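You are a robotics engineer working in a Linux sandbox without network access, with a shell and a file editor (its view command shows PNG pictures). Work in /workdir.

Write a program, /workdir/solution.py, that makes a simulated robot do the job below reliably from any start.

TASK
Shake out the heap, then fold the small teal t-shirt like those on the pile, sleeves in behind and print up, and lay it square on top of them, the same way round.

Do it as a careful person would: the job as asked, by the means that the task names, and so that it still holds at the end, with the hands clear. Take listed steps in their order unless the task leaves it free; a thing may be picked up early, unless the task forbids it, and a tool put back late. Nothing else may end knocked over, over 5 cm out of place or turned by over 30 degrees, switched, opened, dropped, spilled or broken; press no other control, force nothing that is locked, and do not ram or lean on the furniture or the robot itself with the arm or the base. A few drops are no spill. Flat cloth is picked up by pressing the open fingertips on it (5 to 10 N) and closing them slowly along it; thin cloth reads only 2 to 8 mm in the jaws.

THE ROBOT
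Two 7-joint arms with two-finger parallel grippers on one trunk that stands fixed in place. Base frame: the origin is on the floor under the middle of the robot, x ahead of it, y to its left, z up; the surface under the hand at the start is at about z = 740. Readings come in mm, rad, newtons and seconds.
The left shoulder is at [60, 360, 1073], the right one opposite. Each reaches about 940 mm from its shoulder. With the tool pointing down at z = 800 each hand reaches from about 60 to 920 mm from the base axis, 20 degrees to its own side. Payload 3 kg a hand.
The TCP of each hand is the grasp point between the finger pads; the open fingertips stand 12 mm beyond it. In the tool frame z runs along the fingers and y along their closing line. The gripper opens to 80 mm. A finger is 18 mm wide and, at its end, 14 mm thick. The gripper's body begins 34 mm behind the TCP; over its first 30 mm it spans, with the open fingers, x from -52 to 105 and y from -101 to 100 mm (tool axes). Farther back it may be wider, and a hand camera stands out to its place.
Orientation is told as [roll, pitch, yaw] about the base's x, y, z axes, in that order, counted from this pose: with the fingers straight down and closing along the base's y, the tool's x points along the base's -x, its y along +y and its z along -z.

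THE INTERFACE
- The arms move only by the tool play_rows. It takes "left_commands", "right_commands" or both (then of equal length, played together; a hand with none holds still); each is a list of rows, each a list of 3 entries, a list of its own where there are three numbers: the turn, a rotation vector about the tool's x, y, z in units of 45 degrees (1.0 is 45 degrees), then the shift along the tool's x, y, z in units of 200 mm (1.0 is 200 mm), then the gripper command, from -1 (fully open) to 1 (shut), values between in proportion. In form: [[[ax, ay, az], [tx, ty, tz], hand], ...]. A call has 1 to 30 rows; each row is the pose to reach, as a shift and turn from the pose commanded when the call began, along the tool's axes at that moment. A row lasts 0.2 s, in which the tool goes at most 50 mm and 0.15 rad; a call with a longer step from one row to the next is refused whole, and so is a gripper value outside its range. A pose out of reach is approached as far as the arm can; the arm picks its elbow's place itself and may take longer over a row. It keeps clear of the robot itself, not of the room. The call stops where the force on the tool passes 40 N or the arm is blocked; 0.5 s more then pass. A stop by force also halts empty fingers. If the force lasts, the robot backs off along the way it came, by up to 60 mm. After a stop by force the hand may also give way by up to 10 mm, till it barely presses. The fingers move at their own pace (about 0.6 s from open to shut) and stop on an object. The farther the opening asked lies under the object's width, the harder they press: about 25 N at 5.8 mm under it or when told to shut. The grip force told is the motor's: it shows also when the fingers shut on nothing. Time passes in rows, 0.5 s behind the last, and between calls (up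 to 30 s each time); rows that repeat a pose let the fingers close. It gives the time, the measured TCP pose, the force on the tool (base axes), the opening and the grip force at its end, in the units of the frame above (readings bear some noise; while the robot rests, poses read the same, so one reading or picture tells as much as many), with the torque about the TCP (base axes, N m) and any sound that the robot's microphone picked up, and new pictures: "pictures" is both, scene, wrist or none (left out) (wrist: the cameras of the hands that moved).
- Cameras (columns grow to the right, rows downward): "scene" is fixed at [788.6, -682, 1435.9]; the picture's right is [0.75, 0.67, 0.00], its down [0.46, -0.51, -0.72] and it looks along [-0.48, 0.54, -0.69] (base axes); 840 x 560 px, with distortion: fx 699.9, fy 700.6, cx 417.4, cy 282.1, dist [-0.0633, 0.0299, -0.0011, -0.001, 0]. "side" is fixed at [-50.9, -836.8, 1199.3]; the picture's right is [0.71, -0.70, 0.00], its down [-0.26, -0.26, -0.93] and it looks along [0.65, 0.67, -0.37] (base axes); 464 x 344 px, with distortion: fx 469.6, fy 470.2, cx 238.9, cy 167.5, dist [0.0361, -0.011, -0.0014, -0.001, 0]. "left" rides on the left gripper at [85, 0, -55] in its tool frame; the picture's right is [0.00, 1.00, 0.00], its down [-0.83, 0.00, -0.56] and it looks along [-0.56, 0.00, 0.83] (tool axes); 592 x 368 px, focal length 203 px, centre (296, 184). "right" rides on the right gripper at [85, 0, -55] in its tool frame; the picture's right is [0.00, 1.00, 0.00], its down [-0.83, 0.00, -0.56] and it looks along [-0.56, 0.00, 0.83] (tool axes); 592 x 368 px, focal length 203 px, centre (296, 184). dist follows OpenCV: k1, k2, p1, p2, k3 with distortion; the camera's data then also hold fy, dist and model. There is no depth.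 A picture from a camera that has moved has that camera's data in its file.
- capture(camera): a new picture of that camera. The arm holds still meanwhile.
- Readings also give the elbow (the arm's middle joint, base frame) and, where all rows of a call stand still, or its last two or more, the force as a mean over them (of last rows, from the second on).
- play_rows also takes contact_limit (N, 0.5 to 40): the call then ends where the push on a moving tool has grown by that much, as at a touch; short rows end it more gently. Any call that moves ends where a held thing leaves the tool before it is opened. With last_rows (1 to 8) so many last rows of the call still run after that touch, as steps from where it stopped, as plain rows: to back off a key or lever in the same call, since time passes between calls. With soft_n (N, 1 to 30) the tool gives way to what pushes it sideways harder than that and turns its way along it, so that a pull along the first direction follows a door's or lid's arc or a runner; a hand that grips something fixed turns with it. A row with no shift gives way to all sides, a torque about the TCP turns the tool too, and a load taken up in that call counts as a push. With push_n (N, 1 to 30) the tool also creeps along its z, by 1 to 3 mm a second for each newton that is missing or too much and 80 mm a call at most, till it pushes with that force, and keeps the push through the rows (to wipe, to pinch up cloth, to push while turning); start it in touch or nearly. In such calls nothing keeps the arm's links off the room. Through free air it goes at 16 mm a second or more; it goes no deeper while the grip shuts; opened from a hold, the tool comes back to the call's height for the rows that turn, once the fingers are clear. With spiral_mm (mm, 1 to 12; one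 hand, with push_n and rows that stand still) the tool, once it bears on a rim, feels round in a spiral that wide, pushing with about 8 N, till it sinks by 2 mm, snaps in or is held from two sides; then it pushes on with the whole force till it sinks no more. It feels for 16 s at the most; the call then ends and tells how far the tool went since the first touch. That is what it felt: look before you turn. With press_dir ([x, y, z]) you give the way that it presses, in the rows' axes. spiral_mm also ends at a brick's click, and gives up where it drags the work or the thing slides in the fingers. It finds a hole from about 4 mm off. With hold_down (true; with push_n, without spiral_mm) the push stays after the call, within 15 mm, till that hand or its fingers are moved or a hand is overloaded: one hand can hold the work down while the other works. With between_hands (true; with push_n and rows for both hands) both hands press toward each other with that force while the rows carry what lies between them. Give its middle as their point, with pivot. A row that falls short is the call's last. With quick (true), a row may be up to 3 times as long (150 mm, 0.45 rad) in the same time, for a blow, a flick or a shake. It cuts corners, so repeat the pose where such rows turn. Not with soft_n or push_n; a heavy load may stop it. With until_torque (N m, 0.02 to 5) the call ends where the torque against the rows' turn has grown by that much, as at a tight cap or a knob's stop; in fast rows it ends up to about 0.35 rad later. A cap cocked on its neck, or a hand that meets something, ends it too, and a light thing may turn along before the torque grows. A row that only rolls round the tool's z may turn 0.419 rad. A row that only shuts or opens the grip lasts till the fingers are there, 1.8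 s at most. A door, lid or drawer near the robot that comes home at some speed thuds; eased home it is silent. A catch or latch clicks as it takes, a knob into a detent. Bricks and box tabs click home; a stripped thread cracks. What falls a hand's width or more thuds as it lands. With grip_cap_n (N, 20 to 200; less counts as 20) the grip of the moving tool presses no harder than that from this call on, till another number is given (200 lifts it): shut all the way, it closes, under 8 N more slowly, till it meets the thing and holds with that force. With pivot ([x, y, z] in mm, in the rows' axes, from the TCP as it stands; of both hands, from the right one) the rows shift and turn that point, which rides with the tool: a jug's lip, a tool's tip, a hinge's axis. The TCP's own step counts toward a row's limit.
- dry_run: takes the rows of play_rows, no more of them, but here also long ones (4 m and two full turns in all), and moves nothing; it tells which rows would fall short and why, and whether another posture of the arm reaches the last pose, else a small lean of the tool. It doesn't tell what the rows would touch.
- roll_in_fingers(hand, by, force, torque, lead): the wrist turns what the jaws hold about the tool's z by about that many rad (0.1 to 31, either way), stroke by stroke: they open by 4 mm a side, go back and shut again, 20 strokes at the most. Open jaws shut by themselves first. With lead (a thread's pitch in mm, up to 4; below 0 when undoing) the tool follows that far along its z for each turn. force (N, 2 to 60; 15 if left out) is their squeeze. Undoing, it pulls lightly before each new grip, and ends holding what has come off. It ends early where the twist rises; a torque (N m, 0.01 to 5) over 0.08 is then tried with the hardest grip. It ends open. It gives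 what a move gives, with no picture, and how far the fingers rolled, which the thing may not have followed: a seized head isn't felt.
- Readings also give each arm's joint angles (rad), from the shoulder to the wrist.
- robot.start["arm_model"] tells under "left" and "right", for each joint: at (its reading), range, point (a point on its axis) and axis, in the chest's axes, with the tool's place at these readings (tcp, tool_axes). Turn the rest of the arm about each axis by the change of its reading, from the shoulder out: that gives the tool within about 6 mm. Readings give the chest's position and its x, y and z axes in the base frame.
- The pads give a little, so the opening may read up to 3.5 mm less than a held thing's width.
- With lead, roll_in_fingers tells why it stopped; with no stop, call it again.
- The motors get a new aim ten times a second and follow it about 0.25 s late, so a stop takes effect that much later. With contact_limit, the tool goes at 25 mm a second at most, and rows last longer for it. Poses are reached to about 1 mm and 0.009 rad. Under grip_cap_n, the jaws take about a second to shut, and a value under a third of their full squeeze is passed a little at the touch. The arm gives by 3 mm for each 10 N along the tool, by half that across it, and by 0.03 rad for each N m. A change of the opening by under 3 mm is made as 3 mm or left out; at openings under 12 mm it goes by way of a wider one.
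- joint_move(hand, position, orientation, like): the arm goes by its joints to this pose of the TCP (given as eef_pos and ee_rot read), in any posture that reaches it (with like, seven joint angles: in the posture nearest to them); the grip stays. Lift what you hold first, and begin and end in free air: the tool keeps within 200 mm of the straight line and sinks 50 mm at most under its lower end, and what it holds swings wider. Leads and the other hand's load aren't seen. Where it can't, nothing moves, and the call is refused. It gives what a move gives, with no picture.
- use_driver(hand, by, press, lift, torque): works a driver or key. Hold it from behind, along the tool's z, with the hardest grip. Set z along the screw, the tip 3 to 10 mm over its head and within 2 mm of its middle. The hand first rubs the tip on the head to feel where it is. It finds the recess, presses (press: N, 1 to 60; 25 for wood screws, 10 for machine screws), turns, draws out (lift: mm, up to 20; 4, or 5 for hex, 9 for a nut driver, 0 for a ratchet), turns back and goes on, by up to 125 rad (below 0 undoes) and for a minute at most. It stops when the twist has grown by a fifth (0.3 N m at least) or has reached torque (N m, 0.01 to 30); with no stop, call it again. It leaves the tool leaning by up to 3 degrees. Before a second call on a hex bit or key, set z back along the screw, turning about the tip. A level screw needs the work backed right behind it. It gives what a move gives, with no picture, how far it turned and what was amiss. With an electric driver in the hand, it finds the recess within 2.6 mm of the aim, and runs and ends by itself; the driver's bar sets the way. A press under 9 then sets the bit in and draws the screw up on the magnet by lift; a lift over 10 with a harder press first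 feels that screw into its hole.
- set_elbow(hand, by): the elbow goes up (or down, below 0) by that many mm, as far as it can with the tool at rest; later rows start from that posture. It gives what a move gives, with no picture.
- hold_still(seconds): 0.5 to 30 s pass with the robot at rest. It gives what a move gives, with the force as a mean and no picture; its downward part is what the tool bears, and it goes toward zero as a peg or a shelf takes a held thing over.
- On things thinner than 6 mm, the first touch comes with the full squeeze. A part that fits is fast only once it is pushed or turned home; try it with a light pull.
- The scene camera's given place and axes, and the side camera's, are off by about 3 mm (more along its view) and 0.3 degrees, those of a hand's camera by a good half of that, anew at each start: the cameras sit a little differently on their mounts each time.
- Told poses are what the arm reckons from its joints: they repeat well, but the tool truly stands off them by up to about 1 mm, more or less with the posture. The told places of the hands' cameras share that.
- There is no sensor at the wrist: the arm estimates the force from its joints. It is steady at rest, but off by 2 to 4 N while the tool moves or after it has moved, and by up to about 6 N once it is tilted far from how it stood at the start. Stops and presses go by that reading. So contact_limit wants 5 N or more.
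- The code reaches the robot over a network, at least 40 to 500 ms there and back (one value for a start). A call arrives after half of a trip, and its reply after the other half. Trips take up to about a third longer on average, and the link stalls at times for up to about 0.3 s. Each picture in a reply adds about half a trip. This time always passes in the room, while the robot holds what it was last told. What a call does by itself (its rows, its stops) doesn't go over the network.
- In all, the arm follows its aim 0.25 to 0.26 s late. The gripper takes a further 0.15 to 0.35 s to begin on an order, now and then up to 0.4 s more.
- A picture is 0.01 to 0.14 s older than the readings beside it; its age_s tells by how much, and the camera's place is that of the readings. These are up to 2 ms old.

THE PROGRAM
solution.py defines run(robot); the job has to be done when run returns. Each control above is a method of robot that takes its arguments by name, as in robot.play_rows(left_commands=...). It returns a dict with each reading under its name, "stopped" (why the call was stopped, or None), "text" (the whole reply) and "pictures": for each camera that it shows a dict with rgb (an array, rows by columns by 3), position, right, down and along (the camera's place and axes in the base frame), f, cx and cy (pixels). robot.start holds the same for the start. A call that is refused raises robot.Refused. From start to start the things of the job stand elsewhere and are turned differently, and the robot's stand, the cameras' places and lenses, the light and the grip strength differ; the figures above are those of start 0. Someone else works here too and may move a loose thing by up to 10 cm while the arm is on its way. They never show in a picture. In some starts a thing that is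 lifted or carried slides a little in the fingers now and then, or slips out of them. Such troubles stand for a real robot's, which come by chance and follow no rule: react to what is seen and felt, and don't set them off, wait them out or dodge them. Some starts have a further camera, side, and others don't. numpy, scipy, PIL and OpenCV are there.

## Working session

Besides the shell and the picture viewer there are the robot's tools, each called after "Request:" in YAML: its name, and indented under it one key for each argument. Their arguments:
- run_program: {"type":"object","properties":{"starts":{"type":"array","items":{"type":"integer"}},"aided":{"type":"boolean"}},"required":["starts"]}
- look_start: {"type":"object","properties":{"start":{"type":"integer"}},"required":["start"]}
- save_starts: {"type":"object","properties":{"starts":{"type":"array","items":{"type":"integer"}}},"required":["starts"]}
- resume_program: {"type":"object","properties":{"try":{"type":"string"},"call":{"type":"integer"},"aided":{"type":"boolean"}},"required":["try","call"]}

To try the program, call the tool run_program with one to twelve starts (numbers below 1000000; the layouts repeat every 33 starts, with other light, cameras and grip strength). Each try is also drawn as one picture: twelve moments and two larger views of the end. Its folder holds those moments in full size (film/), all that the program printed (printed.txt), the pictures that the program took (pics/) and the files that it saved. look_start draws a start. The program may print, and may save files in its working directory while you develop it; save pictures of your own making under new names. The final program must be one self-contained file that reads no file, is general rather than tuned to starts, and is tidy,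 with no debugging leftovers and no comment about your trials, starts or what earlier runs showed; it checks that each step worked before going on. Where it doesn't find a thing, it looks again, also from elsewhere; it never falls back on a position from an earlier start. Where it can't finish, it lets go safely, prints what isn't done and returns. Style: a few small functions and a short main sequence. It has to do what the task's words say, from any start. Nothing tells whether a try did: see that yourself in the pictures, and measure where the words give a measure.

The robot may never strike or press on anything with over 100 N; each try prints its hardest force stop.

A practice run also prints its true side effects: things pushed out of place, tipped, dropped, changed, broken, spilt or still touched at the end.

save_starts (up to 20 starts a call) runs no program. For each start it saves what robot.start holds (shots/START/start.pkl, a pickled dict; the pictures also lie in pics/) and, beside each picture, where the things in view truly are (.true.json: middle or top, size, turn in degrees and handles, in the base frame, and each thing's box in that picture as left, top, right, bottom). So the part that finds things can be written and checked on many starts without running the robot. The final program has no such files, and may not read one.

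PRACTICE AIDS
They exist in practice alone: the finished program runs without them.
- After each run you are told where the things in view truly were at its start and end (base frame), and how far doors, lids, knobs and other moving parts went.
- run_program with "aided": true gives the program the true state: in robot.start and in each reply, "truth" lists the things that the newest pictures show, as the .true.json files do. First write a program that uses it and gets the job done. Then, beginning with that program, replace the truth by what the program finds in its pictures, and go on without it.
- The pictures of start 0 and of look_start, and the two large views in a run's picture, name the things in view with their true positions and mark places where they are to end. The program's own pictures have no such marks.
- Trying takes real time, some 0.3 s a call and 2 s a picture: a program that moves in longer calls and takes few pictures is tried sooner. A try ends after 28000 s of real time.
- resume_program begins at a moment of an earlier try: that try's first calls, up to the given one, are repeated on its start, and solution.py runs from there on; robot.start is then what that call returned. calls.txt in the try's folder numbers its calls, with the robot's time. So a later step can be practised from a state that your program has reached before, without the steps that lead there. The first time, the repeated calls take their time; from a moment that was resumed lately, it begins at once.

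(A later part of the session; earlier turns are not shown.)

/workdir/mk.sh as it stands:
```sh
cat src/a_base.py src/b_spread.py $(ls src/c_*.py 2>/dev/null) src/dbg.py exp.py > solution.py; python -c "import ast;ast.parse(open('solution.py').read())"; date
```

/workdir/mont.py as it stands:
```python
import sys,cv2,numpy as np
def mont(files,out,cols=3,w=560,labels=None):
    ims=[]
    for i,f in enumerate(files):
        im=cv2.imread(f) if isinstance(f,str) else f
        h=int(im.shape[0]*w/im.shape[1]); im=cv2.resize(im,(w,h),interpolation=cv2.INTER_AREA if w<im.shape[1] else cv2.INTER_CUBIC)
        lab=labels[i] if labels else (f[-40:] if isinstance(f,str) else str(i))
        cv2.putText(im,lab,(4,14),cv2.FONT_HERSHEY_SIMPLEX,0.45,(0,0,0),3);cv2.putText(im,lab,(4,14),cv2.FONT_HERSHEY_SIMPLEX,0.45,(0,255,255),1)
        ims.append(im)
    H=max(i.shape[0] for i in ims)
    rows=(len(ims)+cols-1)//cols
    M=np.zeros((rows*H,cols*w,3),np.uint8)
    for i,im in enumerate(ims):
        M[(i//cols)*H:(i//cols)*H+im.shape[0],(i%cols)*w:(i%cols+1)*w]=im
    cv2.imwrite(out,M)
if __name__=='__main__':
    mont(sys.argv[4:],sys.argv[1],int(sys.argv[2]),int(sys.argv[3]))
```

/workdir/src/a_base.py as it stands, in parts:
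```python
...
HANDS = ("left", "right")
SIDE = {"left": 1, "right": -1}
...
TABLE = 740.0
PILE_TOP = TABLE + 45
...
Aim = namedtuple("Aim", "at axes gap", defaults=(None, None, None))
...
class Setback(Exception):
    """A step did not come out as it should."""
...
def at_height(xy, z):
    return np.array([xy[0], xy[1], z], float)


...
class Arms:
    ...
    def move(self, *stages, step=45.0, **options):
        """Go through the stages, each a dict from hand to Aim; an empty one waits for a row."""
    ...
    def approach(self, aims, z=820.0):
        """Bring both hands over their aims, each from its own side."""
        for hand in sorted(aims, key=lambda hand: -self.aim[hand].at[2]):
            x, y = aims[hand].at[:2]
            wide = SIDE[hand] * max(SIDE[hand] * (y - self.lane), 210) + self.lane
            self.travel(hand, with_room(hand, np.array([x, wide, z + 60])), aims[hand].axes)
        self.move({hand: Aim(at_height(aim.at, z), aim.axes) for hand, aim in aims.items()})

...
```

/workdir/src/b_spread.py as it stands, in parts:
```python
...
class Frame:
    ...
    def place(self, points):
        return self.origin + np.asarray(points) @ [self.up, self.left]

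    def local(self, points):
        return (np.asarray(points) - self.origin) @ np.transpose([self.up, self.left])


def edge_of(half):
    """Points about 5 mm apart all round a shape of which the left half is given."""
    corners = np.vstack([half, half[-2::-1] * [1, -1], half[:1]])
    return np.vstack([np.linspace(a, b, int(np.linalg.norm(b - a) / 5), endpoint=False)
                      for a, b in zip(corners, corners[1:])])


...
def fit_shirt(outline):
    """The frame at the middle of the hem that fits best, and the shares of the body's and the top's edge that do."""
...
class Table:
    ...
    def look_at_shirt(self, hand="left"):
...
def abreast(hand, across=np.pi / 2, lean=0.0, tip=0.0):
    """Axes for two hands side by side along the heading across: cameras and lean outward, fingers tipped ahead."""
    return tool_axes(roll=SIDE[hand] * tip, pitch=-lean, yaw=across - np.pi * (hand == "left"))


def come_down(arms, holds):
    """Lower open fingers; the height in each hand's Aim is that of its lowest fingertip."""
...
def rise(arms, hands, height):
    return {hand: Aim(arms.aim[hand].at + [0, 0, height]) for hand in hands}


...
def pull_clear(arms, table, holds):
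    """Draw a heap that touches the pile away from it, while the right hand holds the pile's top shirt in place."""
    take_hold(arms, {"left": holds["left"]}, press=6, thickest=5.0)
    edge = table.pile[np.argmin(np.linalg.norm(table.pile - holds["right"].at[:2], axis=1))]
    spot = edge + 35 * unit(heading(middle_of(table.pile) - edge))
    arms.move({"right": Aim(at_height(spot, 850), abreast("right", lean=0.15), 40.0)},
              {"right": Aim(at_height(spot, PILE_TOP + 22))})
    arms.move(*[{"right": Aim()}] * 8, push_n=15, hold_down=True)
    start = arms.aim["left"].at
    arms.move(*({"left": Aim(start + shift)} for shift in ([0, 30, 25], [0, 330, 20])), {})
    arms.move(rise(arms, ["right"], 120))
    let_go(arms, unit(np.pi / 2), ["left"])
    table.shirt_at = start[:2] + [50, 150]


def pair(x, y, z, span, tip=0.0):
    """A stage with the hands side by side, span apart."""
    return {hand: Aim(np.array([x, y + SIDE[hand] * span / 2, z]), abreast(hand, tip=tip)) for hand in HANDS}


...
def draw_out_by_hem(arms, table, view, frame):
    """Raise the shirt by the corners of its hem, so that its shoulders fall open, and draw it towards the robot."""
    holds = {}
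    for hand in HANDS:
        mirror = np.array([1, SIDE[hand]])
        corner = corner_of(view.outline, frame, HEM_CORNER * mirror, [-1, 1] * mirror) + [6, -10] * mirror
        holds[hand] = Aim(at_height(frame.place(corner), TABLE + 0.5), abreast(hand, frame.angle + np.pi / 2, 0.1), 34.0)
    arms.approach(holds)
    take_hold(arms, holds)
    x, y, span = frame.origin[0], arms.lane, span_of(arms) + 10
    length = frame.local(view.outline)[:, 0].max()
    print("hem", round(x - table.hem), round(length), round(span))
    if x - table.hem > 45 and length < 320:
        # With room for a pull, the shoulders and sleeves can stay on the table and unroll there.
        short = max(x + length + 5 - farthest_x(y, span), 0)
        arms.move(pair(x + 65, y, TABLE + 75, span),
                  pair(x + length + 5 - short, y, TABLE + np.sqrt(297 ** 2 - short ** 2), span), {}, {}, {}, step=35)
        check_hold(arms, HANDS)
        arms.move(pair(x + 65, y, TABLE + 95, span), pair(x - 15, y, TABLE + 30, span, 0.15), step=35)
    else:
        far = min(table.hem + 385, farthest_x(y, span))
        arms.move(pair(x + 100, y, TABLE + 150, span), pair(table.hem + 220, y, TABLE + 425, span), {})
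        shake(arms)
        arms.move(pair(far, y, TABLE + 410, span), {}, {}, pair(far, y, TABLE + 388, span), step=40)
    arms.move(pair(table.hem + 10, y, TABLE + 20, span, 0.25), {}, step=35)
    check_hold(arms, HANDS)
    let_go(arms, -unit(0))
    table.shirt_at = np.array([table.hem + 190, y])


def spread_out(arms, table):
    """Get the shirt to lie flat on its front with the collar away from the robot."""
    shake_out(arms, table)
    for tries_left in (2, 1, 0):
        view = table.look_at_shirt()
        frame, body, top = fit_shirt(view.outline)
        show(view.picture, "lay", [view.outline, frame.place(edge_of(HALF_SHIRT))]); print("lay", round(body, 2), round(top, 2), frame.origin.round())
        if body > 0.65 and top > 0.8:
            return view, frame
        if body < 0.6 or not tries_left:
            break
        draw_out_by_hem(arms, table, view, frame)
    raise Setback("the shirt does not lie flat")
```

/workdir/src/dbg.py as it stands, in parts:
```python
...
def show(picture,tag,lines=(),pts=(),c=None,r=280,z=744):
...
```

Request:
run_program:
  starts: [146,139,145,128,152,153,143,121]

```text
start 146: the program ran to its end; ended at 45 s after 33 calls; force stops 2, the hardest at 40 N; side effects: eid pile is still touched; picture: runs/079_start146/film.png
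truly, at the start (base frame, mm): small teal t-shirt middle [566.0, -187.0, 774.0], its own corners (two of the hem, then the upper outer ends) [[664.0, -159.0, 743.0], [572.0, -152.0, 741.0], [500.0, -112.0, 744.0], [598.0, -283.0, 746.0]], the middle of its top edge [470.0, -224.0, 751.0], 23% lying open; folded teal t-shirt middle [543.0, -388.0, 775.0], turned -86.0 degrees; folded teal t-shirt middle [548.0, -381.0, 754.0], turned -88.0 degrees; shirt board middle [548.0, -384.0, 742.0], turned -87.0 degrees
truly, at the end (base frame, mm): small teal t-shirt middle [567.0, -24.0, 753.0], its own corners (two of the hem, then the upper outer ends) [[649.0, -175.0, 743.0], [581.0, -67.0, 743.0], [501.0, 213.0, 747.0], [556.0, -225.0, 742.0]], the middle of its top edge [463.0, -17.0, 742.0], 50% lying open; folded teal t-shirt middle [546.0, -335.0, 754.0], turned -65.0 degrees; folded teal t-shirt middle [542.0, -357.0, 774.0], turned -76.0 degrees; shirt board middle [548.0, -385.0, 742.0], turned -87.0 degrees; cream basket middle [932.0, -195.0, 785.0], turned -90.0 degrees; flowered tea towel middle [854.0, -541.0, 760.0], its own corners [[974.0, -544.0, 741.0], [892.0, -488.0, 741.0], [738.0, -588.0, 741.0], [823.0, -487.0, 769.0]], 17% lying open; gift tray middle [922.0, 115.0, 755.0], turned -90.0 degrees
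front 279.0 lane 31.0
grip 2.8;   [19] STOP stopped in row 7 (right hand): the force on the tool passed its limit at 40 N (the readings are from after the
  [33] STOP stopped in row 4 (right hand): the force on the tool passed its limit at 40 N (the readings are from after the
FAIL Setback('stopped in row 4 (right hand): the force on the tool passed its limit at 40 N (the readings are from after the stop); the commanded pose is now the measured one') ['spread_out', 'shake_out', 'take_hold', 'come_down', 'move'] call 33

start 139: the program ran to its end; ended at 117 s after 63 calls; force stops 0; side effects: none; picture: runs/079_start139/film.png
truly, at the start (base frame, mm): small teal t-shirt middle [688.0, -91.0, 774.0], its own corners (two of the hem, then the upper outer ends) [[787.0, -65.0, 743.0], [695.0, -56.0, 741.0], [624.0, -15.0, 744.0], [716.0, -188.0, 745.0]], the middle of its top edge [591.0, -126.0, 751.0], 23% lying open; folded teal t-shirt middle [602.0, -294.0, 774.0], turned -84.0 degrees; folded teal t-shirt middle [608.0, -286.0, 754.0], turned -87.0 degrees; shirt board middle [607.0, -290.0, 742.0], turned -85.0 degrees
truly, at the end (base frame, mm): small teal t-shirt middle [644.0, 120.0, 744.0], its own corners (two of the hem, then the upper outer ends) [[458.0, -22.0, 742.0], [453.0, 252.0, 748.0], [744.0, 345.0, 746.0], [717.0, -91.0, 753.0]], the middle of its top edge [819.0, 120.0, 742.0], 95% lying open; folded teal t-shirt middle [603.0, -293.0, 774.0], turned -84.0 degrees; folded teal t-shirt middle [608.0, -286.0, 754.0], turned -87.0 degrees; shirt board middle [608.0, -289.0, 742.0], turned -85.0 degrees
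front 430.0 lane 122.0
grip 3.8; grip 3.6 3.1; span0 391 span 430 [3.6, 3.1]
lay 0.94 0.0 [624.  82.]
grip 2.6 3.4; hem 169 260 266
lay 0.88 1.0 [447. 122.]

start 145: the program ran to its end; ended at 128 s after 64 calls; force stops 0; side effects: none; picture: runs/079_start145/film.png
truly, at the start (base frame, mm): small teal t-shirt middle [617.0, -76.0, 774.0], its own corners (two of the hem, then the upper outer ends) [[719.0, -72.0, 743.0], [630.0, -43.0, 741.0], [570.0, 12.0, 744.0], [623.0, -177.0, 741.0]], the middle of its top edge [514.0, -90.0, 751.0], 23% lying open; folded teal t-shirt middle [555.0, -304.0, 774.0], turned -89.0 degrees; folded teal t-shirt middle [561.0, -299.0, 754.0], turned -92.0 degrees; shirt board middle [560.0, -300.0, 742.0], turned -91.0 degrees
truly, at the end (base frame, mm): small teal t-shirt middle [557.0, 121.0, 743.0], its own corners (two of the hem, then the upper outer ends) [[367.0, -30.0, 745.0], [372.0, 243.0, 742.0], [641.0, 348.0, 747.0], [658.0, -91.0, 749.0]], the middle of its top edge [725.0, 130.0, 742.0], 95% lying open; folded teal t-shirt middle [556.0, -304.0, 774.0], turned -89.0 degrees; folded teal t-shirt middle [562.0, -299.0, 754.0], turned -92.0 degrees; shirt board middle [560.0, -300.0, 742.0], turned -91.0 degrees
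front 333.0 lane 109.0
grip 3.6; grip 5.8 2.4; grip 4.2; span0 390 span 428 [4.2, 2.4]
lay 1.0 0.0 [489. 121.]
grip 2.7 2.4; hem 121 276 262
lay 0.99 1.0 [360. 112.]

start 128: the program ran to its end; ended at 120 s after 61 calls; force stops 0; side effects: none; picture: runs/079_start128/film.png
truly, at the start (base frame, mm): small teal t-shirt middle [540.0, -131.0, 774.0], its own corners (two of the hem, then the upper outer ends) [[634.0, -91.0, 743.0], [541.0, -95.0, 741.0], [465.0, -65.0, 744.0], [581.0, -224.0, 741.0]], the middle of its top edge [449.0, -179.0, 751.0], 23% lying open; folded teal t-shirt middle [493.0, -361.0, 774.0], turned -79.0 degrees; folded teal t-shirt middle [498.0, -352.0, 754.0], turned -81.0 degrees; shirt board middle [497.0, -357.0, 742.0], turned -80.0 degrees
truly, at the end (base frame, mm): small teal t-shirt middle [512.0, 63.0, 743.0], its own corners (two of the hem, then the upper outer ends) [[320.0, -83.0, 747.0], [319.0, 197.0, 745.0], [607.0, 289.0, 745.0], [604.0, -156.0, 747.0]], the middle of its top edge [687.0, 66.0, 742.0], 96% lying open; folded teal t-shirt middle [493.0, -361.0, 774.0], turned -79.0 degrees; folded teal t-shirt middle [498.0, -351.0, 754.0], turned -81.0 degrees; shirt board middle [498.0, -356.0, 742.0], turned -80.0 degrees
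front 283.0 lane 60.0
grip 2.6; grip 3.9 2.9; span0 395 span 432 [3.9, 2.9]
lay 1.0 0.0 [432.  49.]
grip 2.6 2.6; hem 114 291 265
lay 1.0 1.0 [315.  65.]

start 152: the program ran to its end; ended at 139 s after 62 calls; force stops 0; side effects: none; picture: runs/079_start152/film.png
truly, at the start (base frame, mm): small teal t-shirt middle [630.0, -130.0, 774.0], its own corners (two of the hem, then the upper outer ends) [[715.0, -74.0, 743.0], [625.0, -95.0, 741.0], [545.0, -78.0, 744.0], [687.0, -214.0, 741.0]], the middle of its top edge [549.0, -194.0, 751.0], 23% lying open; folded teal t-shirt middle [679.0, -405.0, 774.0], turned -101.0 degrees; folded teal t-shirt middle [683.0, -401.0, 754.0], turned -104.0 degrees; shirt board middle [684.0, -402.0, 742.0], turned -102.0 degrees
truly, at the end (base frame, mm): small teal t-shirt middle [602.0, 20.0, 745.0], its own corners (two of the hem, then the upper outer ends) [[418.0, -138.0, 743.0], [399.0, 153.0, 747.0], [661.0, 173.0, 746.0], [676.0, -131.0, 751.0]], the middle of its top edge [780.0, 29.0, 742.0], 94% lying open; folded teal t-shirt middle [679.0, -405.0, 774.0], turned -101.0 degrees; folded teal t-shirt middle [683.0, -401.0, 754.0], turned -104.0 degrees; shirt board middle [684.0, -402.0, 742.0], turned -102.0 degrees
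front 383.0 lane 14.0
grip 2.3 2.0; span0 186 span 428 [2.3, 2.0]
lay 1.0 0.0 [528.  -0.]
grip 2.6 2.6; hem 114 287 274
lay 1.0 0.72 [412.  21.]
grip 3.3 2.6; hem -2 363 281
lay 1.0 1.0 [406.   8.]

start 153: the program ran to its end; ended at 89 s after 44 calls; force stops 0; side effects: none; picture: runs/079_start153/film.png
truly, at the start (base frame, mm): small teal t-shirt middle [508.0, -84.0, 774.0], its own corners (two of the hem, then the upper outer ends) [[595.0, -30.0, 743.0], [504.0, -49.0, 741.0], [424.0, -30.0, 744.0], [564.0, -169.0, 741.0]], the middle of its top edge [426.0, -146.0, 751.0], 23% lying open; folded teal t-shirt middle [576.0, -337.0, 774.0], turned -94.0 degrees; folded teal t-shirt middle [581.0, -332.0, 754.0], turned -96.0 degrees; shirt board middle [581.0, -333.0, 742.0], turned -95.0 degrees
truly, at the end (base frame, mm): small teal t-shirt middle [558.0, 80.0, 744.0], its own corners (two of the hem, then the upper outer ends) [[368.0, -68.0, 745.0], [366.0, 215.0, 742.0], [646.0, 301.0, 744.0], [646.0, -136.0, 754.0]], the middle of its top edge [715.0, 77.0, 743.0], 95% lying open; folded teal t-shirt middle [576.0, -337.0, 774.0], turned -94.0 degrees; folded teal t-shirt middle [581.0, -332.0, 754.0], turned -96.0 degrees; shirt board middle [581.0, -333.0, 742.0], turned -95.0 degrees
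front 330.0 lane 74.0
grip 2.3 1.9; span0 182 span 431 [2.3, 1.9]
lay 1.0 0.0 [474.  57.]
grip 2.3 1.9; hem 109 281 272
lay 1.0 1.0 [361.  75.]

start 143: the program ran to its end; ended at 88 s after 46 calls; force stops 0; side effects: none; picture: runs/079_start143/film.png
truly, at the start (base frame, mm): small teal t-shirt middle [497.0, -75.0, 774.0], its own corners (two of the hem, then the upper outer ends) [[589.0, -32.0, 743.0], [497.0, -39.0, 741.0], [420.0, -11.0, 744.0], [541.0, -166.0, 741.0]], the middle of its top edge [407.0, -126.0, 751.0], 23% lying open; folded teal t-shirt middle [522.0, -322.0, 774.0], turned -111.0 degrees; folded teal t-shirt middle [526.0, -320.0, 754.0], turned -114.0 degrees; shirt board middle [529.0, -321.0, 742.0], turned -112.0 degrees
truly, at the end (base frame, mm): small teal t-shirt middle [565.0, 107.0, 744.0], its own corners (two of the hem, then the upper outer ends) [[370.0, -43.0, 743.0], [365.0, 250.0, 752.0], [663.0, 332.0, 748.0], [645.0, -104.0, 749.0]], the middle of its top edge [726.0, 113.0, 742.0], 97% lying open; folded teal t-shirt middle [522.0, -322.0, 774.0], turned -111.0 degrees; folded teal t-shirt middle [526.0, -320.0, 754.0], turned -114.0 degrees; shirt board middle [529.0, -321.0, 742.0], turned -112.0 degrees
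front 327.0 lane 103.0
grip 2.4 2.2; span0 187 span 428 [2.4, 2.2]
lay 1.0 0.0 [459.  91.]
grip 2.2 1.9; hem 97 283 274
lay 1.0 1.0 [359. 104.]

start 121: the program ran to its end; ended at 138 s after 62 calls; force stops 0; side effects: none; picture: runs/079_start121/film.png
truly, at the start (base frame, mm): small teal t-shirt middle [505.0, -82.0, 774.0], its own corners (two of the hem, then the upper outer ends) [[589.0, -25.0, 743.0], [499.0, -47.0, 741.0], [418.0, -32.0, 744.0], [564.0, -165.0, 741.0]], the middle of its top edge [425.0, -147.0, 751.0], 23% lying open; folded teal t-shirt middle [510.0, -351.0, 774.0], turned -104.0 degrees; folded teal t-shirt middle [514.0, -348.0, 754.0], turned -106.0 degrees; shirt board middle [516.0, -349.0, 742.0], turned -105.0 degrees; flowered tea towel middle [804.0, -441.0, 760.0], its own corners [[924.0, -444.0, 741.0], [842.0, -389.0, 741.0], [687.0, -489.0, 741.0], [773.0, -388.0, 769.0]], 17% lying open
truly, at the end (base frame, mm): small teal t-shirt middle [472.0, 67.0, 745.0], its own corners (two of the hem, then the upper outer ends) [[280.0, -77.0, 747.0], [281.0, 211.0, 754.0], [542.0, 220.0, 741.0], [536.0, -88.0, 753.0]], the middle of its top edge [649.0, 64.0, 742.0], 92% lying open; folded teal t-shirt middle [510.0, -351.0, 774.0], turned -104.0 degrees; folded teal t-shirt middle [514.0, -348.0, 754.0], turned -106.0 degrees; shirt board middle [516.0, -349.0, 742.0], turned -105.0 degrees
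front 233.0 lane 69.0
grip 2.4 2.0; span0 187 span 428 [2.4, 2.0]
lay 1.0 0.0 [382.  51.]
grip 2.7 2.5; hem 100 283 267
lay 1.0 0.46 [280.  68.]
grip 2.7 2.9; hem -2 359 274
lay 1.0 1.0 [279.  69.]
```

```bash
cd /workdir && sed -n 12,34p runs/079_start146/calls.txt | tr '\n' ';'; ls runs/079_start146/film; python mont.py tmp/a.png 3 420 runs/079_start146/film/0[4-9]*.* 
```

```text
12 17.0 s capture;13 18.9 s play_rows;14 19.1 s capture;15 19.3 s capture;16 21.8 s play_rows;17 24.4 s play_rows;18 25.8 s play_rows;19 27.8 s play_rows;20 30.2 s play_rows;21 31.4 s play_rows;22 33.3 s play_rows;23 34.7 s play_rows;24 36.5 s joint_move;25 38.1 s joint_move;26 39.7 s play_rows;27 39.9 s capture;28 41.2 s play_rows;29 41.4 s capture;30 43.1 s play_rows;31 43.3 s capture;32 43.5 s capture;33 45.1 s play_rows;00_0s.png
01_6s.png
02_6s.png
03_14s.png
04_22s.png
05_28s.png
06_28s.png
07_33s.png
08_40s.png
09_45s.png
10_45s.png
11_45s.png
```

View /workdir/tmp/a.png

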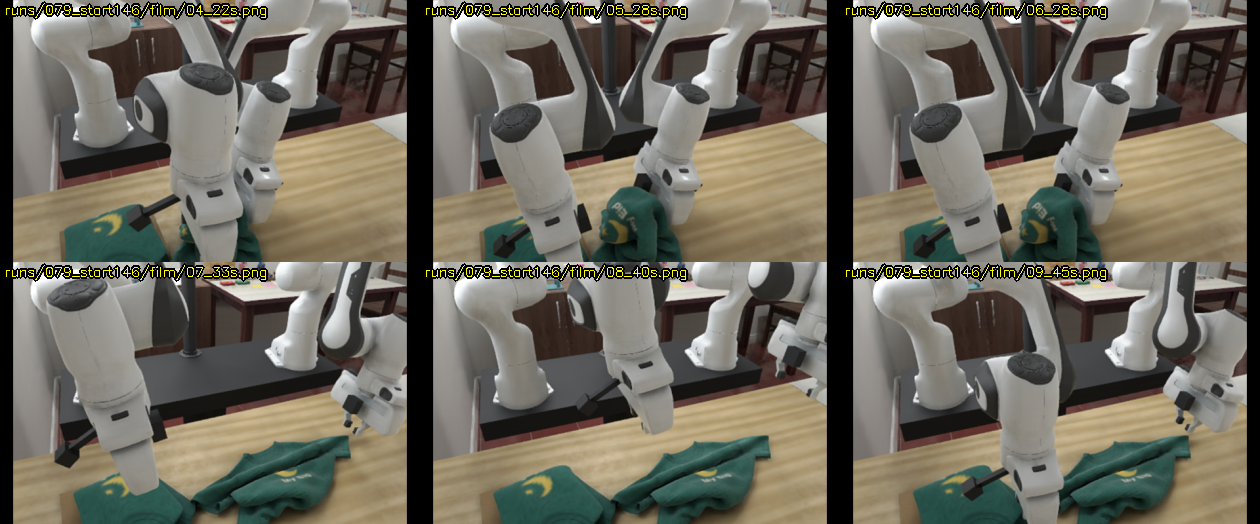

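```bash
cd /workdir && python mont.py tmp/a.png 4 340 runs/079_start152/d0[2-4]_lay.jpg runs/079_start139/d02_heap.jpg runs/079_start121/d0[2-4]_lay.jpg runs/079_start139/d04_lay.jpg runs/079_start153/d0[23]_lay.jpg runs/079_start128/d0[34]_lay.jpg
```

```text
(no output)
```

View /workdir/tmp/a.png

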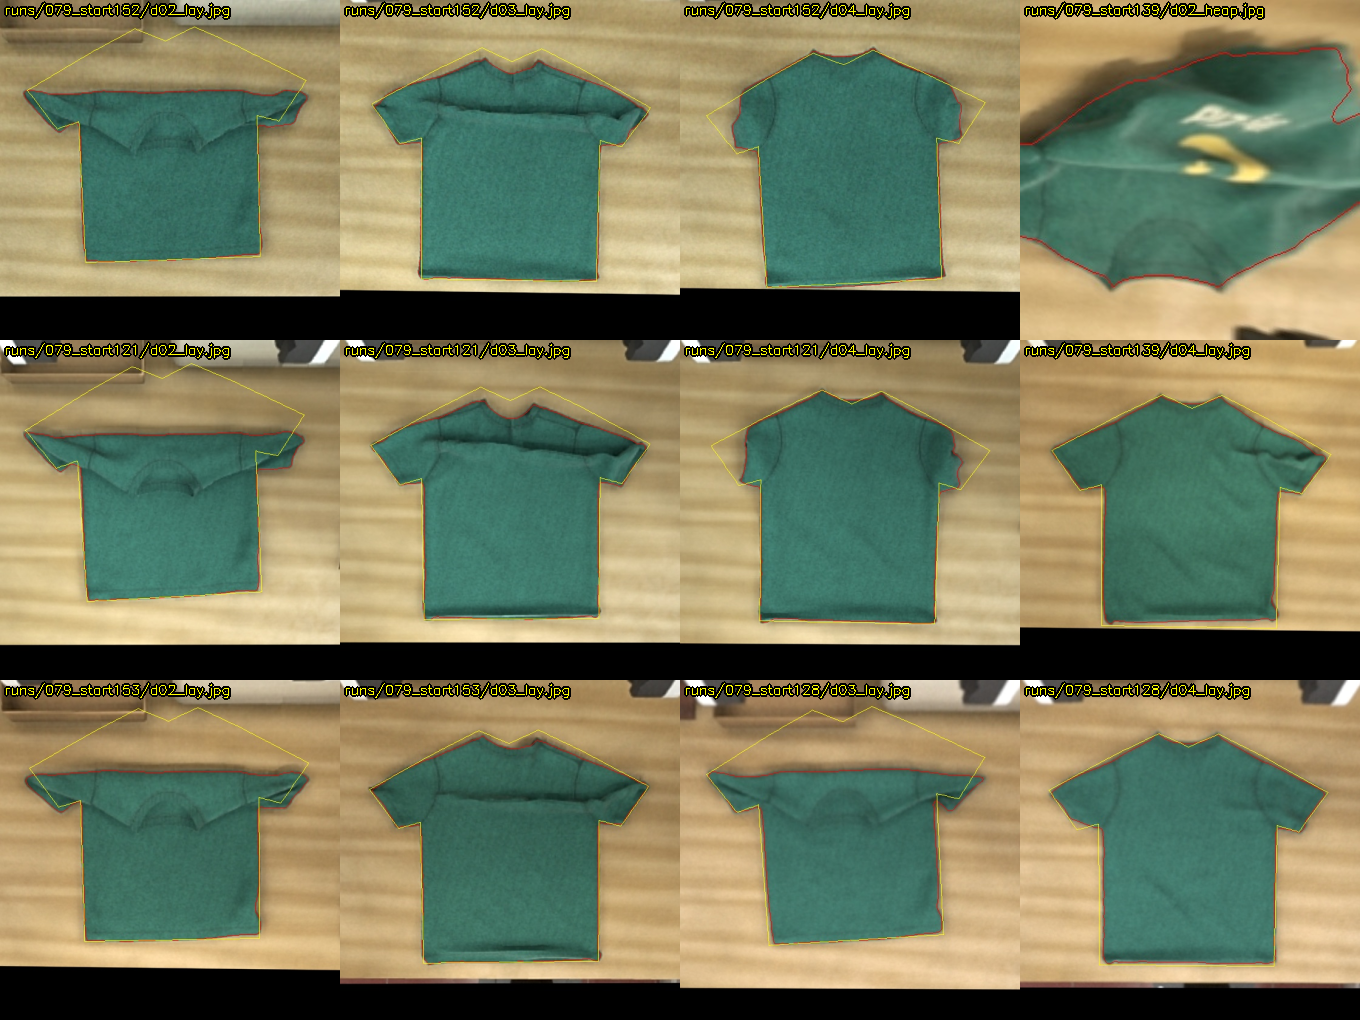

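```bash
cd /workdir && python - <<'EOF'
p='src/b_spread.py'; s=open(p).read()
s=s.replace('''    arms.move({"right": Aim(at_height(spot, 850), abreast("right", lean=0.15), 40.0)},
              {"right": Aim(at_height(spot, PILE_TOP + 22))})
    arms.move(*[{"right": Aim()}] * 8, push_n=15, hold_down=True)
    start = arms.aim["left"].at
''','''    arms.move({"right": Aim(at_height(spot, 850), abreast("right", lean=0.15), 40.0)},
              {"right": Aim(at_height(spot, PILE_TOP + 25))})
    for _ in range(3):
        arms.move({"right": Aim(at_height(spot, TABLE + 25))}, contact_limit=7)
        arms.move(*[{"right": Aim()}] * 8, push_n=15, hold_down=True)
        print("press", np.round(arms.reply["right_eef_pos"]), arms.reply["right_contact_force"])
        if arms.reply["right_contact_force"][2] > 10 and not arms.reply["stopped"]:
            break
    else:
        raise Setback("the pile cannot be held down")
    start = arms.aim["left"].at
''')
s=s.replace('''        arms.move(pair(x + 65, y, TABLE + 95, span), pair(x - 15, y, TABLE + 30, span, 0.15), step=35)
''','''        arms.move(pair(x + length - 70 - short, y, TABLE + 272, span), pair(x + 40, y, TABLE + 95, span),
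                  pair(x - 30, y, TABLE + 30, span, 0.15), step=35)
''')
s=s.replace('''def spread_out(arms, table):''','''def smooth_shoulders(arms, frame, length):
    """Stroke the shoulders away from the hem with the fingertips, which pulls out a pleat across them."""
    spots = {hand: Aim(at_height(frame.place([length - 44, SIDE[hand] * 75]), TABLE + 4),
                       abreast(hand, frame.angle + np.pi / 2, lean=0.25), 14.0) for hand in HANDS}
    arms.approach(spots)
    come_down(arms, spots)
    arms.move({hand: Aim() for hand in HANDS}, {}, {},
              {hand: Aim(arms.aim[hand].at + at_height(frame.up * (395 - length), 0)) for hand in HANDS}, {}, step=10, push_n=5)
    arms.move(rise(arms, HANDS, 40))


def spread_out(arms, table):''')
a=s.index('    for tries_left in (2, 1, 0):\n        view = table.look_at_shirt()\n        frame, body, top')
s=s[:a]+'''    for tries_left in (3, 2, 1, 0):
        view = table.look_at_shirt()
        frame, body, top = fit_shirt(view.outline)
        length = frame.local(view.outline)[:, 0].max()
        show(view.picture, "lay", [view.outline, frame.place(edge_of(HALF_SHIRT))]); print("lay", round(body, 2), round(top, 2), frame.origin.round(), round(length))
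        if body > 0.65 and top > 0.8 and (length > 376 or tries_left < 2):
            return view, frame
        if body < 0.6 or not tries_left:
            break
        if length > 340 and tries_left > 1:
            smooth_shoulders(arms, frame, length)
        else:
            draw_out_by_hem(arms, table, view, frame)
    raise Setback("the shirt does not lie flat")
'''
open(p,'w').write(s)
EOF
sh mk.sh
```

```text
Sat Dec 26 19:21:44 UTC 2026
```

Request:
run_program:
  starts: [146,179,152,153,121,143]

```text
start 146: the program ran to its end; ended at 36 s after 25 calls; force stops 3, the hardest at 40 N; side effects: eid pile is still touched; eid tee is still touched; picture: runs/080_start146/film.png
truly, at the start (base frame, mm): small teal t-shirt middle [566.0, -187.0, 774.0], its own corners (two of the hem, then the upper outer ends) [[664.0, -159.0, 743.0], [572.0, -152.0, 741.0], [500.0, -112.0, 744.0], [598.0, -283.0, 746.0]], the middle of its top edge [470.0, -224.0, 751.0], 23% lying open; folded teal t-shirt middle [543.0, -388.0, 775.0], turned -86.0 degrees; folded teal t-shirt middle [548.0, -381.0, 754.0], turned -88.0 degrees; shirt board middle [548.0, -384.0, 742.0], turned -87.0 degrees
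truly, at the end (base frame, mm): small teal t-shirt middle [552.0, -125.0, 761.0], its own corners (two of the hem, then the upper outer ends) [[665.0, -165.0, 743.0], [566.0, -124.0, 741.0], [507.0, 26.0, 766.0], [594.0, -286.0, 745.0]], the middle of its top edge [454.0, -163.0, 754.0], 35% lying open; folded teal t-shirt middle [552.0, -381.0, 756.0], turned -85.0 degrees; folded teal t-shirt middle [544.0, -396.0, 773.0], turned -85.0 degrees; shirt board middle [548.0, -384.0, 742.0], turned -87.0 degrees; flowered tea towel middle [854.0, -541.0, 760.0], its own corners [[974.0, -544.0, 741.0], [892.0, -488.0, 741.0], [738.0, -588.0, 741.0], [823.0, -487.0, 769.0]], 17% lying open; cream basket middle [932.0, -195.0, 785.0], turned -90.0 degrees; gift tray middle [922.0, 115.0, 755.0], turned -90.0 degrees
front 279.0 lane 30.0
grip 2.3;   [20] STOP stopped in row 6 (right hand): the force on the tool passed its limit at 40 N (the readings are from after the
press [ 585. -328.  793.] [1.2, -0.4, 3.4]
  [22] STOP stopped in row 2 (right hand): the force on the tool passed its limit at 40 N (the readings are from after the
press [ 584. -328.  794.] [-2.3, -2.9, 11.2]
press [ 586. -328.  792.] [-1.6, -0.8, 15.3]
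  [25] STOP stopped in row 5 (right hand): the force on the tool passed its limit at 40 N (the readings are from after the
FAIL Setback('stopped in row 5 (right hand): the force on the tool passed its limit at 40 N (the readings are from after the stop); the commanded pose is now the measured one') ['spread_out', 'shake_out', 'pull_clear', 'move'] call 25

start 179: the program ran to its end; ended at 75 s after 42 calls; force stops 2, the hardest at 40 N; side effects: eid pile was pushed out of place; eid tee is still touched; picture: runs/080_start179/film.png
truly, at the start (base frame, mm): small teal t-shirt middle [566.0, -187.0, 774.0], its own corners (two of the hem, then the upper outer ends) [[664.0, -159.0, 743.0], [572.0, -152.0, 741.0], [500.0, -113.0, 744.0], [597.0, -284.0, 746.0]], the middle of its top edge [470.0, -224.0, 751.0], 23% lying open; folded teal t-shirt middle [543.0, -388.0, 774.0], turned -86.0 degrees; folded teal t-shirt middle [548.0, -381.0, 754.0], turned -88.0 degrees; shirt board middle [547.0, -384.0, 742.0], turned -87.0 degrees; gift tray middle [922.0, 115.0, 755.0], turned -90.0 degrees; cream basket middle [932.0, -195.0, 785.0], turned -90.0 degrees; wooden greeting tag middle [824.0, 365.0, 769.0], turned -90.0 degrees
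truly, at the end (base frame, mm): small teal t-shirt middle [561.0, -26.0, 752.0], its own corners (two of the hem, then the upper outer ends) [[651.0, -162.0, 743.0], [594.0, -66.0, 741.0], [491.0, 210.0, 747.0], [539.0, -240.0, 741.0]], the middle of its top edge [441.0, -24.0, 742.0], 55% lying open; folded teal t-shirt middle [542.0, -356.0, 754.0], turned -56.0 degrees; folded teal t-shirt middle [553.0, -382.0, 775.0], turned -67.0 degrees; shirt board middle [564.0, -390.0, 742.0], turned -88.0 degrees; cream basket middle [932.0, -195.0, 785.0], turned -90.0 degrees; wooden greeting tag middle [824.0, 365.0, 769.0], turned -90.0 degrees; flowered tea towel middle [854.0, -541.0, 760.0], its own corners [[974.0, -544.0, 741.0], [892.0, -489.0, 741.0], [737.0, -589.0, 741.0], [823.0, -488.0, 769.0]], 17% lying open; gift tray middle [922.0, 115.0, 755.0], turned -90.0 degrees
front 281.0 lane 28.0
grip 2.7; press [ 584. -328.  792.] [-0.1, -1.2, 14.7]
grip 3.0 0.0;   [37] STOP stopped in row 4 (right hand): the force on the tool passed its limit at 40 N (the readings are from after the
grip 0.0;   [40] STOP stopped in row 4 (right hand): the force on the tool passed its limit at 40 N (the readings are from after the
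grip 0.0; FAIL Setback('the fingers do not get a good hold of the cloth') ['spread_out', 'shake_out', 'take_hold'] call 42

start 152: the program ran to its end; ended at 126 s after 58 calls; force stops 0; side effects: none; picture: runs/080_start152/film.png
truly, at the start (base frame, mm): small teal t-shirt middle [630.0, -130.0, 774.0], its own corners (two of the hem, then the upper outer ends) [[715.0, -74.0, 743.0], [625.0, -95.0, 741.0], [545.0, -78.0, 744.0], [687.0, -214.0, 741.0]], the middle of its top edge [549.0, -194.0, 751.0], 23% lying open; folded teal t-shirt middle [679.0, -405.0, 774.0], turned -101.0 degrees; folded teal t-shirt middle [683.0, -401.0, 754.0], turned -104.0 degrees; shirt board middle [684.0, -402.0, 742.0], turned -102.0 degrees
truly, at the end (base frame, mm): small teal t-shirt middle [629.0, 19.0, 744.0], its own corners (two of the hem, then the upper outer ends) [[441.0, -113.0, 748.0], [439.0, 160.0, 743.0], [718.0, 237.0, 746.0], [730.0, -194.0, 751.0]], the middle of its top edge [777.0, 11.0, 746.0], 93% lying open; folded teal t-shirt middle [679.0, -405.0, 774.0], turned -101.0 degrees; folded teal t-shirt middle [683.0, -401.0, 754.0], turned -104.0 degrees; shirt board middle [684.0, -402.0, 742.0], turned -102.0 degrees
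front 383.0 lane 14.0
grip 2.3 2.0; span0 187 span 429 [2.3, 2.0]
lay 1.0 0.0 [522.  -1.] 291
grip 2.3 2.3; hem 108 291 274
lay 1.0 0.75 [411.  21.] 367
lay 1.0 0.99 [431.  19.] 374

start 153: the program ran to its end; ended at 114 s after 56 calls; force stops 0; side effects: none; picture: runs/080_start153/film.png
truly, at the start (base frame, mm): small teal t-shirt middle [508.0, -84.0, 774.0], its own corners (two of the hem, then the upper outer ends) [[595.0, -30.0, 743.0], [504.0, -49.0, 741.0], [424.0, -30.0, 744.0], [564.0, -169.0, 741.0]], the middle of its top edge [426.0, -146.0, 751.0], 23% lying open; folded teal t-shirt middle [576.0, -337.0, 774.0], turned -94.0 degrees; folded teal t-shirt middle [581.0, -332.0, 754.0], turned -96.0 degrees; shirt board middle [581.0, -333.0, 742.0], turned -95.0 degrees
truly, at the end (base frame, mm): small teal t-shirt middle [585.0, 82.0, 744.0], its own corners (two of the hem, then the upper outer ends) [[399.0, -55.0, 749.0], [390.0, 221.0, 742.0], [678.0, 304.0, 749.0], [672.0, -127.0, 753.0]], the middle of its top edge [730.0, 78.0, 744.0], 93% lying open; folded teal t-shirt middle [576.0, -337.0, 774.0], turned -94.0 degrees; folded teal t-shirt middle [581.0, -332.0, 754.0], turned -96.0 degrees; shirt board middle [581.0, -333.0, 742.0], turned -95.0 degrees
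front 330.0 lane 74.0
grip 2.3 1.9; span0 183 span 430 [2.3, 1.9]
lay 1.0 0.0 [484.  54.] 275
grip 1.9 2.3; hem 119 275 271
lay 1.0 0.65 [361.  76.] 364
lay 1.0 0.9 [387.  77.] 368

start 121: the program ran to its end; ended at 105 s after 46 calls; force stops 0; side effects: none; picture: runs/080_start121/film.png
truly, at the start (base frame, mm): small teal t-shirt middle [505.0, -82.0, 774.0], its own corners (two of the hem, then the upper outer ends) [[589.0, -25.0, 743.0], [499.0, -47.0, 741.0], [418.0, -32.0, 744.0], [564.0, -165.0, 741.0]], the middle of its top edge [425.0, -147.0, 751.0], 23% lying open; folded teal t-shirt middle [510.0, -351.0, 774.0], turned -104.0 degrees; folded teal t-shirt middle [514.0, -348.0, 754.0], turned -106.0 degrees; shirt board middle [516.0, -349.0, 742.0], turned -105.0 degrees; flowered tea towel middle [804.0, -441.0, 760.0], its own corners [[924.0, -444.0, 741.0], [842.0, -389.0, 741.0], [687.0, -489.0, 741.0], [773.0, -388.0, 769.0]], 17% lying open
truly, at the end (base frame, mm): small teal t-shirt middle [478.0, 72.0, 743.0], its own corners (two of the hem, then the upper outer ends) [[287.0, -77.0, 742.0], [282.0, 208.0, 753.0], [565.0, 291.0, 745.0], [558.0, -136.0, 750.0]], the middle of its top edge [653.0, 78.0, 742.0], 96% lying open; folded teal t-shirt middle [510.0, -351.0, 774.0], turned -104.0 degrees; folded teal t-shirt middle [514.0, -348.0, 754.0], turned -106.0 degrees; shirt board middle [516.0, -349.0, 742.0], turned -105.0 degrees
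front 234.0 lane 68.0
grip 2.4 2.0; span0 185 span 428 [2.4, 2.0]
lay 1.0 0.0 [390.  50.] 274
grip 2.4 2.2; hem 107 274 266
lay 1.0 1.0 [281.  68.] 379

start 143: the program ran to its end; ended at 87 s after 46 calls; force stops 0; side effects: none; picture: runs/080_start143/film.png
truly, at the start (base frame, mm): small teal t-shirt middle [497.0, -75.0, 774.0], its own corners (two of the hem, then the upper outer ends) [[589.0, -32.0, 743.0], [497.0, -39.0, 741.0], [420.0, -11.0, 744.0], [541.0, -166.0, 741.0]], the middle of its top edge [407.0, -126.0, 751.0], 23% lying open; folded teal t-shirt middle [522.0, -322.0, 774.0], turned -111.0 degrees; folded teal t-shirt middle [526.0, -320.0, 754.0], turned -114.0 degrees; shirt board middle [529.0, -321.0, 742.0], turned -112.0 degrees
truly, at the end (base frame, mm): small teal t-shirt middle [566.0, 104.0, 743.0], its own corners (two of the hem, then the upper outer ends) [[371.0, -43.0, 744.0], [365.0, 249.0, 749.0], [663.0, 329.0, 742.0], [655.0, -112.0, 743.0]], the middle of its top edge [743.0, 106.0, 742.0], 98% lying open; folded teal t-shirt middle [522.0, -322.0, 774.0], turned -111.0 degrees; folded teal t-shirt middle [526.0, -320.0, 754.0], turned -114.0 degrees; shirt board middle [529.0, -321.0, 742.0], turned -112.0 degrees
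front 327.0 lane 103.0
grip 2.4 2.4; span0 186 span 431 [2.4, 2.4]
lay 1.0 0.0 [466.  86.] 281
grip 2.2 1.9; hem 104 281 274
lay 1.0 1.0 [361. 101.] 389
```

```bash
cd /workdir && ls runs/080_start179/pics | grep png | tr '\n' ' '; python - <<'EOF'
import cv2,glob,numpy as np
r='runs/080_start179/pics/'
fs=sorted(glob.glob(r+'*_right.png'))
def L(f,box,k): 
    im=cv2.imread(f)[box[1]:box[3],box[0]:box[2]]; return cv2.resize(np.clip(im*1.4,0,255).astype(np.uint8),None,fx=k,fy=k,interpolation=cv2.INTER_CUBIC)
a=L(r+'000_scene.png',(60,400,360,560),2.2)
b=L(fs[3],(146,130,446,290),2.2); c=L(fs[4],(146,130,446,290),2.2); d=L(fs[-1],(146,130,446,290),2.2)
cv2.imwrite('tmp/a.png',np.vstack([np.hstack([a,b]),np.hstack([c,d])]))
EOF
```

```text
000_left.png 000_right.png 000_scene.png 000_side.png 003_left.png 007_right.png 009_right.png 014_left.png 015_right.png 017_left.png 018_right.png 036_left.png 038_right.png 040_left.png 041_right.png 
```

View /workdir/tmp/a.png

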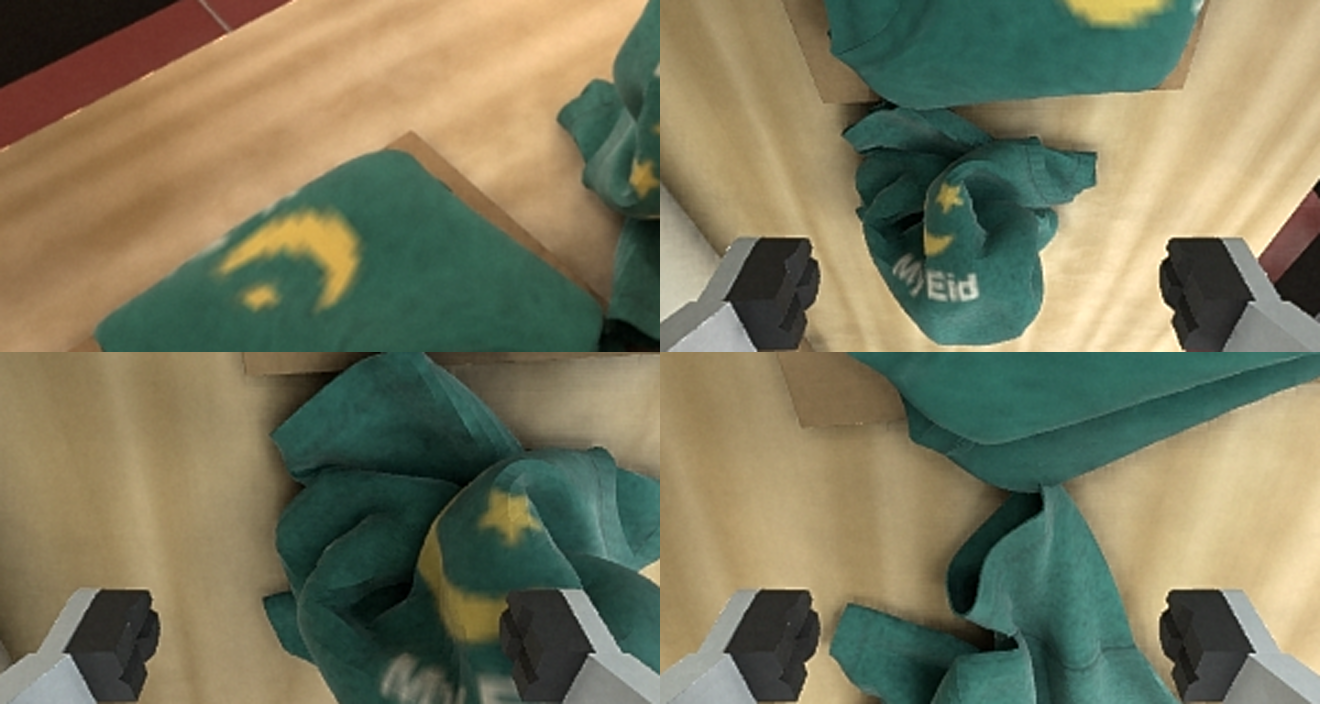

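```bash
cd /workdir && for d in runs/*; do s=${d##*start}; if [ $((s % 33)) -eq 14 ]; then echo $d; head -3 $d/printed.txt | cut -c1-150; fi; done; grep -o '"shirt board.*' shots/14/pics/000_scene.true.json 2>/dev/null | head -2; ls shots | tr '\n' ' '
```

```text
runs/018_start14
[(array([ 551., -309.]), 57591.5, np.float64(0.72))]
6.0
runs/019_start14
  [4] t=4 [566.0, -187.0, 774.0] top 856.0 open 0.23 [[664, -159, 743], [572, -152, 741], [500, -112, 744], [598, -283, 746]]
  [8] t=9 [566.0, -187.0, 774.0] top 856.0 open 0.23 [[664, -159, 743], [572, -152, 741], [500, -112, 744], [598, -283, 746]]
  [10] t=12 [566.0, -187.0, 774.0] top 856.0 open 0.23 [[664, -159, 743], [572, -152, 741], [500, -112, 744], [598, -283, 746]]
runs/021_start14
  [4] t=4 [566.0, -187.0, 774.0] top 856.0 open 0.23 [[664, -159, 743], [572, -152, 741], [500, -112, 744], [598, -283, 746]]
front 275.0 lane 28.0
  [18] STOP stopped in row 4 (right hand): the force on the tool passed its limit at 40 N (the readings are from after the
runs/022_start14
  [4] t=4 [566.0, -187.0, 774.0] top 856.0 open 0.23 [[664, -159, 743], [572, -152, 741], [500, -112, 744], [598, -283, 746]]
front 275.0 lane 28.0
ends [5.2, 5.2]
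runs/023_start14
[ 622.2 -249.2  756.4] [-0.003  0.08   2.29 ] [0.7, -0.4, 6.1]
5.2 [0.1, -0.3, -0.3]
4.8 [0.3, -0.8, -2.1]
runs/039_start14
  [4] t=4 top 856.0 open 0.23
front 275.0 lane 28.0
grip {'left': 3.3, 'right': 3.7}
runs/076_start146
front 279.0 lane 31.0
grip 2.5 3.7; span 427 [2.5, 3.7]
lay 0.42 0.02 [ 504. -103.]
runs/077_start146
[ 503.1 -121.1  851.2] [ 630.1 -250.2  849.2]
grip 2.5; [589.8, -331.9, 791.0] [-3.9, -0.9, 14.9]
[-0.7, -1.6, 0.0]
runs/079_start146
front 279.0 lane 31.0
grip 2.8;   [19] STOP stopped in row 7 (right hand): the force on the tool passed its limit at 40 N (the readings are from after the
  [33] STOP stopped in row 4 (right hand): the force on the tool passed its limit at 40 N (the readings are from after the
runs/080_start146
front 279.0 lane 30.0
grip 2.3;   [20] STOP stopped in row 6 (right hand): the force on the tool passed its limit at 40 N (the readings are from after the
press [ 585. -328.  793.] [1.2, -0.4, 3.4]
runs/080_start179
front 281.0 lane 28.0
grip 2.7; press [ 584. -328.  792.] [-0.1, -1.2, 14.7]
grip 3.0 0.0;   [37] STOP stopped in row 4 (right hand): the force on the tool passed its limit at 40 N (the readings are from after the
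"shirt board", "centre": [548.0, -384.0, 742.0], "size": [200.0, 240.0, 4.0], "yaw": -87.0, "tilt": 0, "foot_top_z": [740.0, 744.0], "box": [185, 467, 438, 573]}, {"name": "gift tray", "centre": [922.0, 115.0, 755.0], "size": [225.0, 275.0, 30.0], "yaw": -90.0, "tilt": 0, "foot_top_z": [740.0, 770.0], "box": [729, 377, 845, 542]}]}
0 1 10 11 12 13 14 15 16 17 18 19 2 20 21 22 23 24 25 26 27 28 29 3 30 31 32 33 34 35 36 37 38 39 4 5 6 7 8 9 
```

```bash
cd /workdir && cat runs/039_start14/printed.txt | cut -c1-120 | head -20; python mont.py tmp/a.png 3 440 runs/039_start14/film/{05,07,11}* runs/022_start14/film/{07,09,11}* runs/076_start146/film/{05,07,11}*
```

```text
  [4] t=4 top 856.0 open 0.23
front 275.0 lane 28.0
grip {'left': 3.3, 'right': 3.7}
span 426 [3.3, 3.7]
  [23] STOP stopped in row 15 (right hand): the force on the tool passed its limit at 40 N (the readings are from after 
FAIL Setback('stopped in row 15 (right hand): the force on the tool passed its limit at 40 N (the readings are from afte
```

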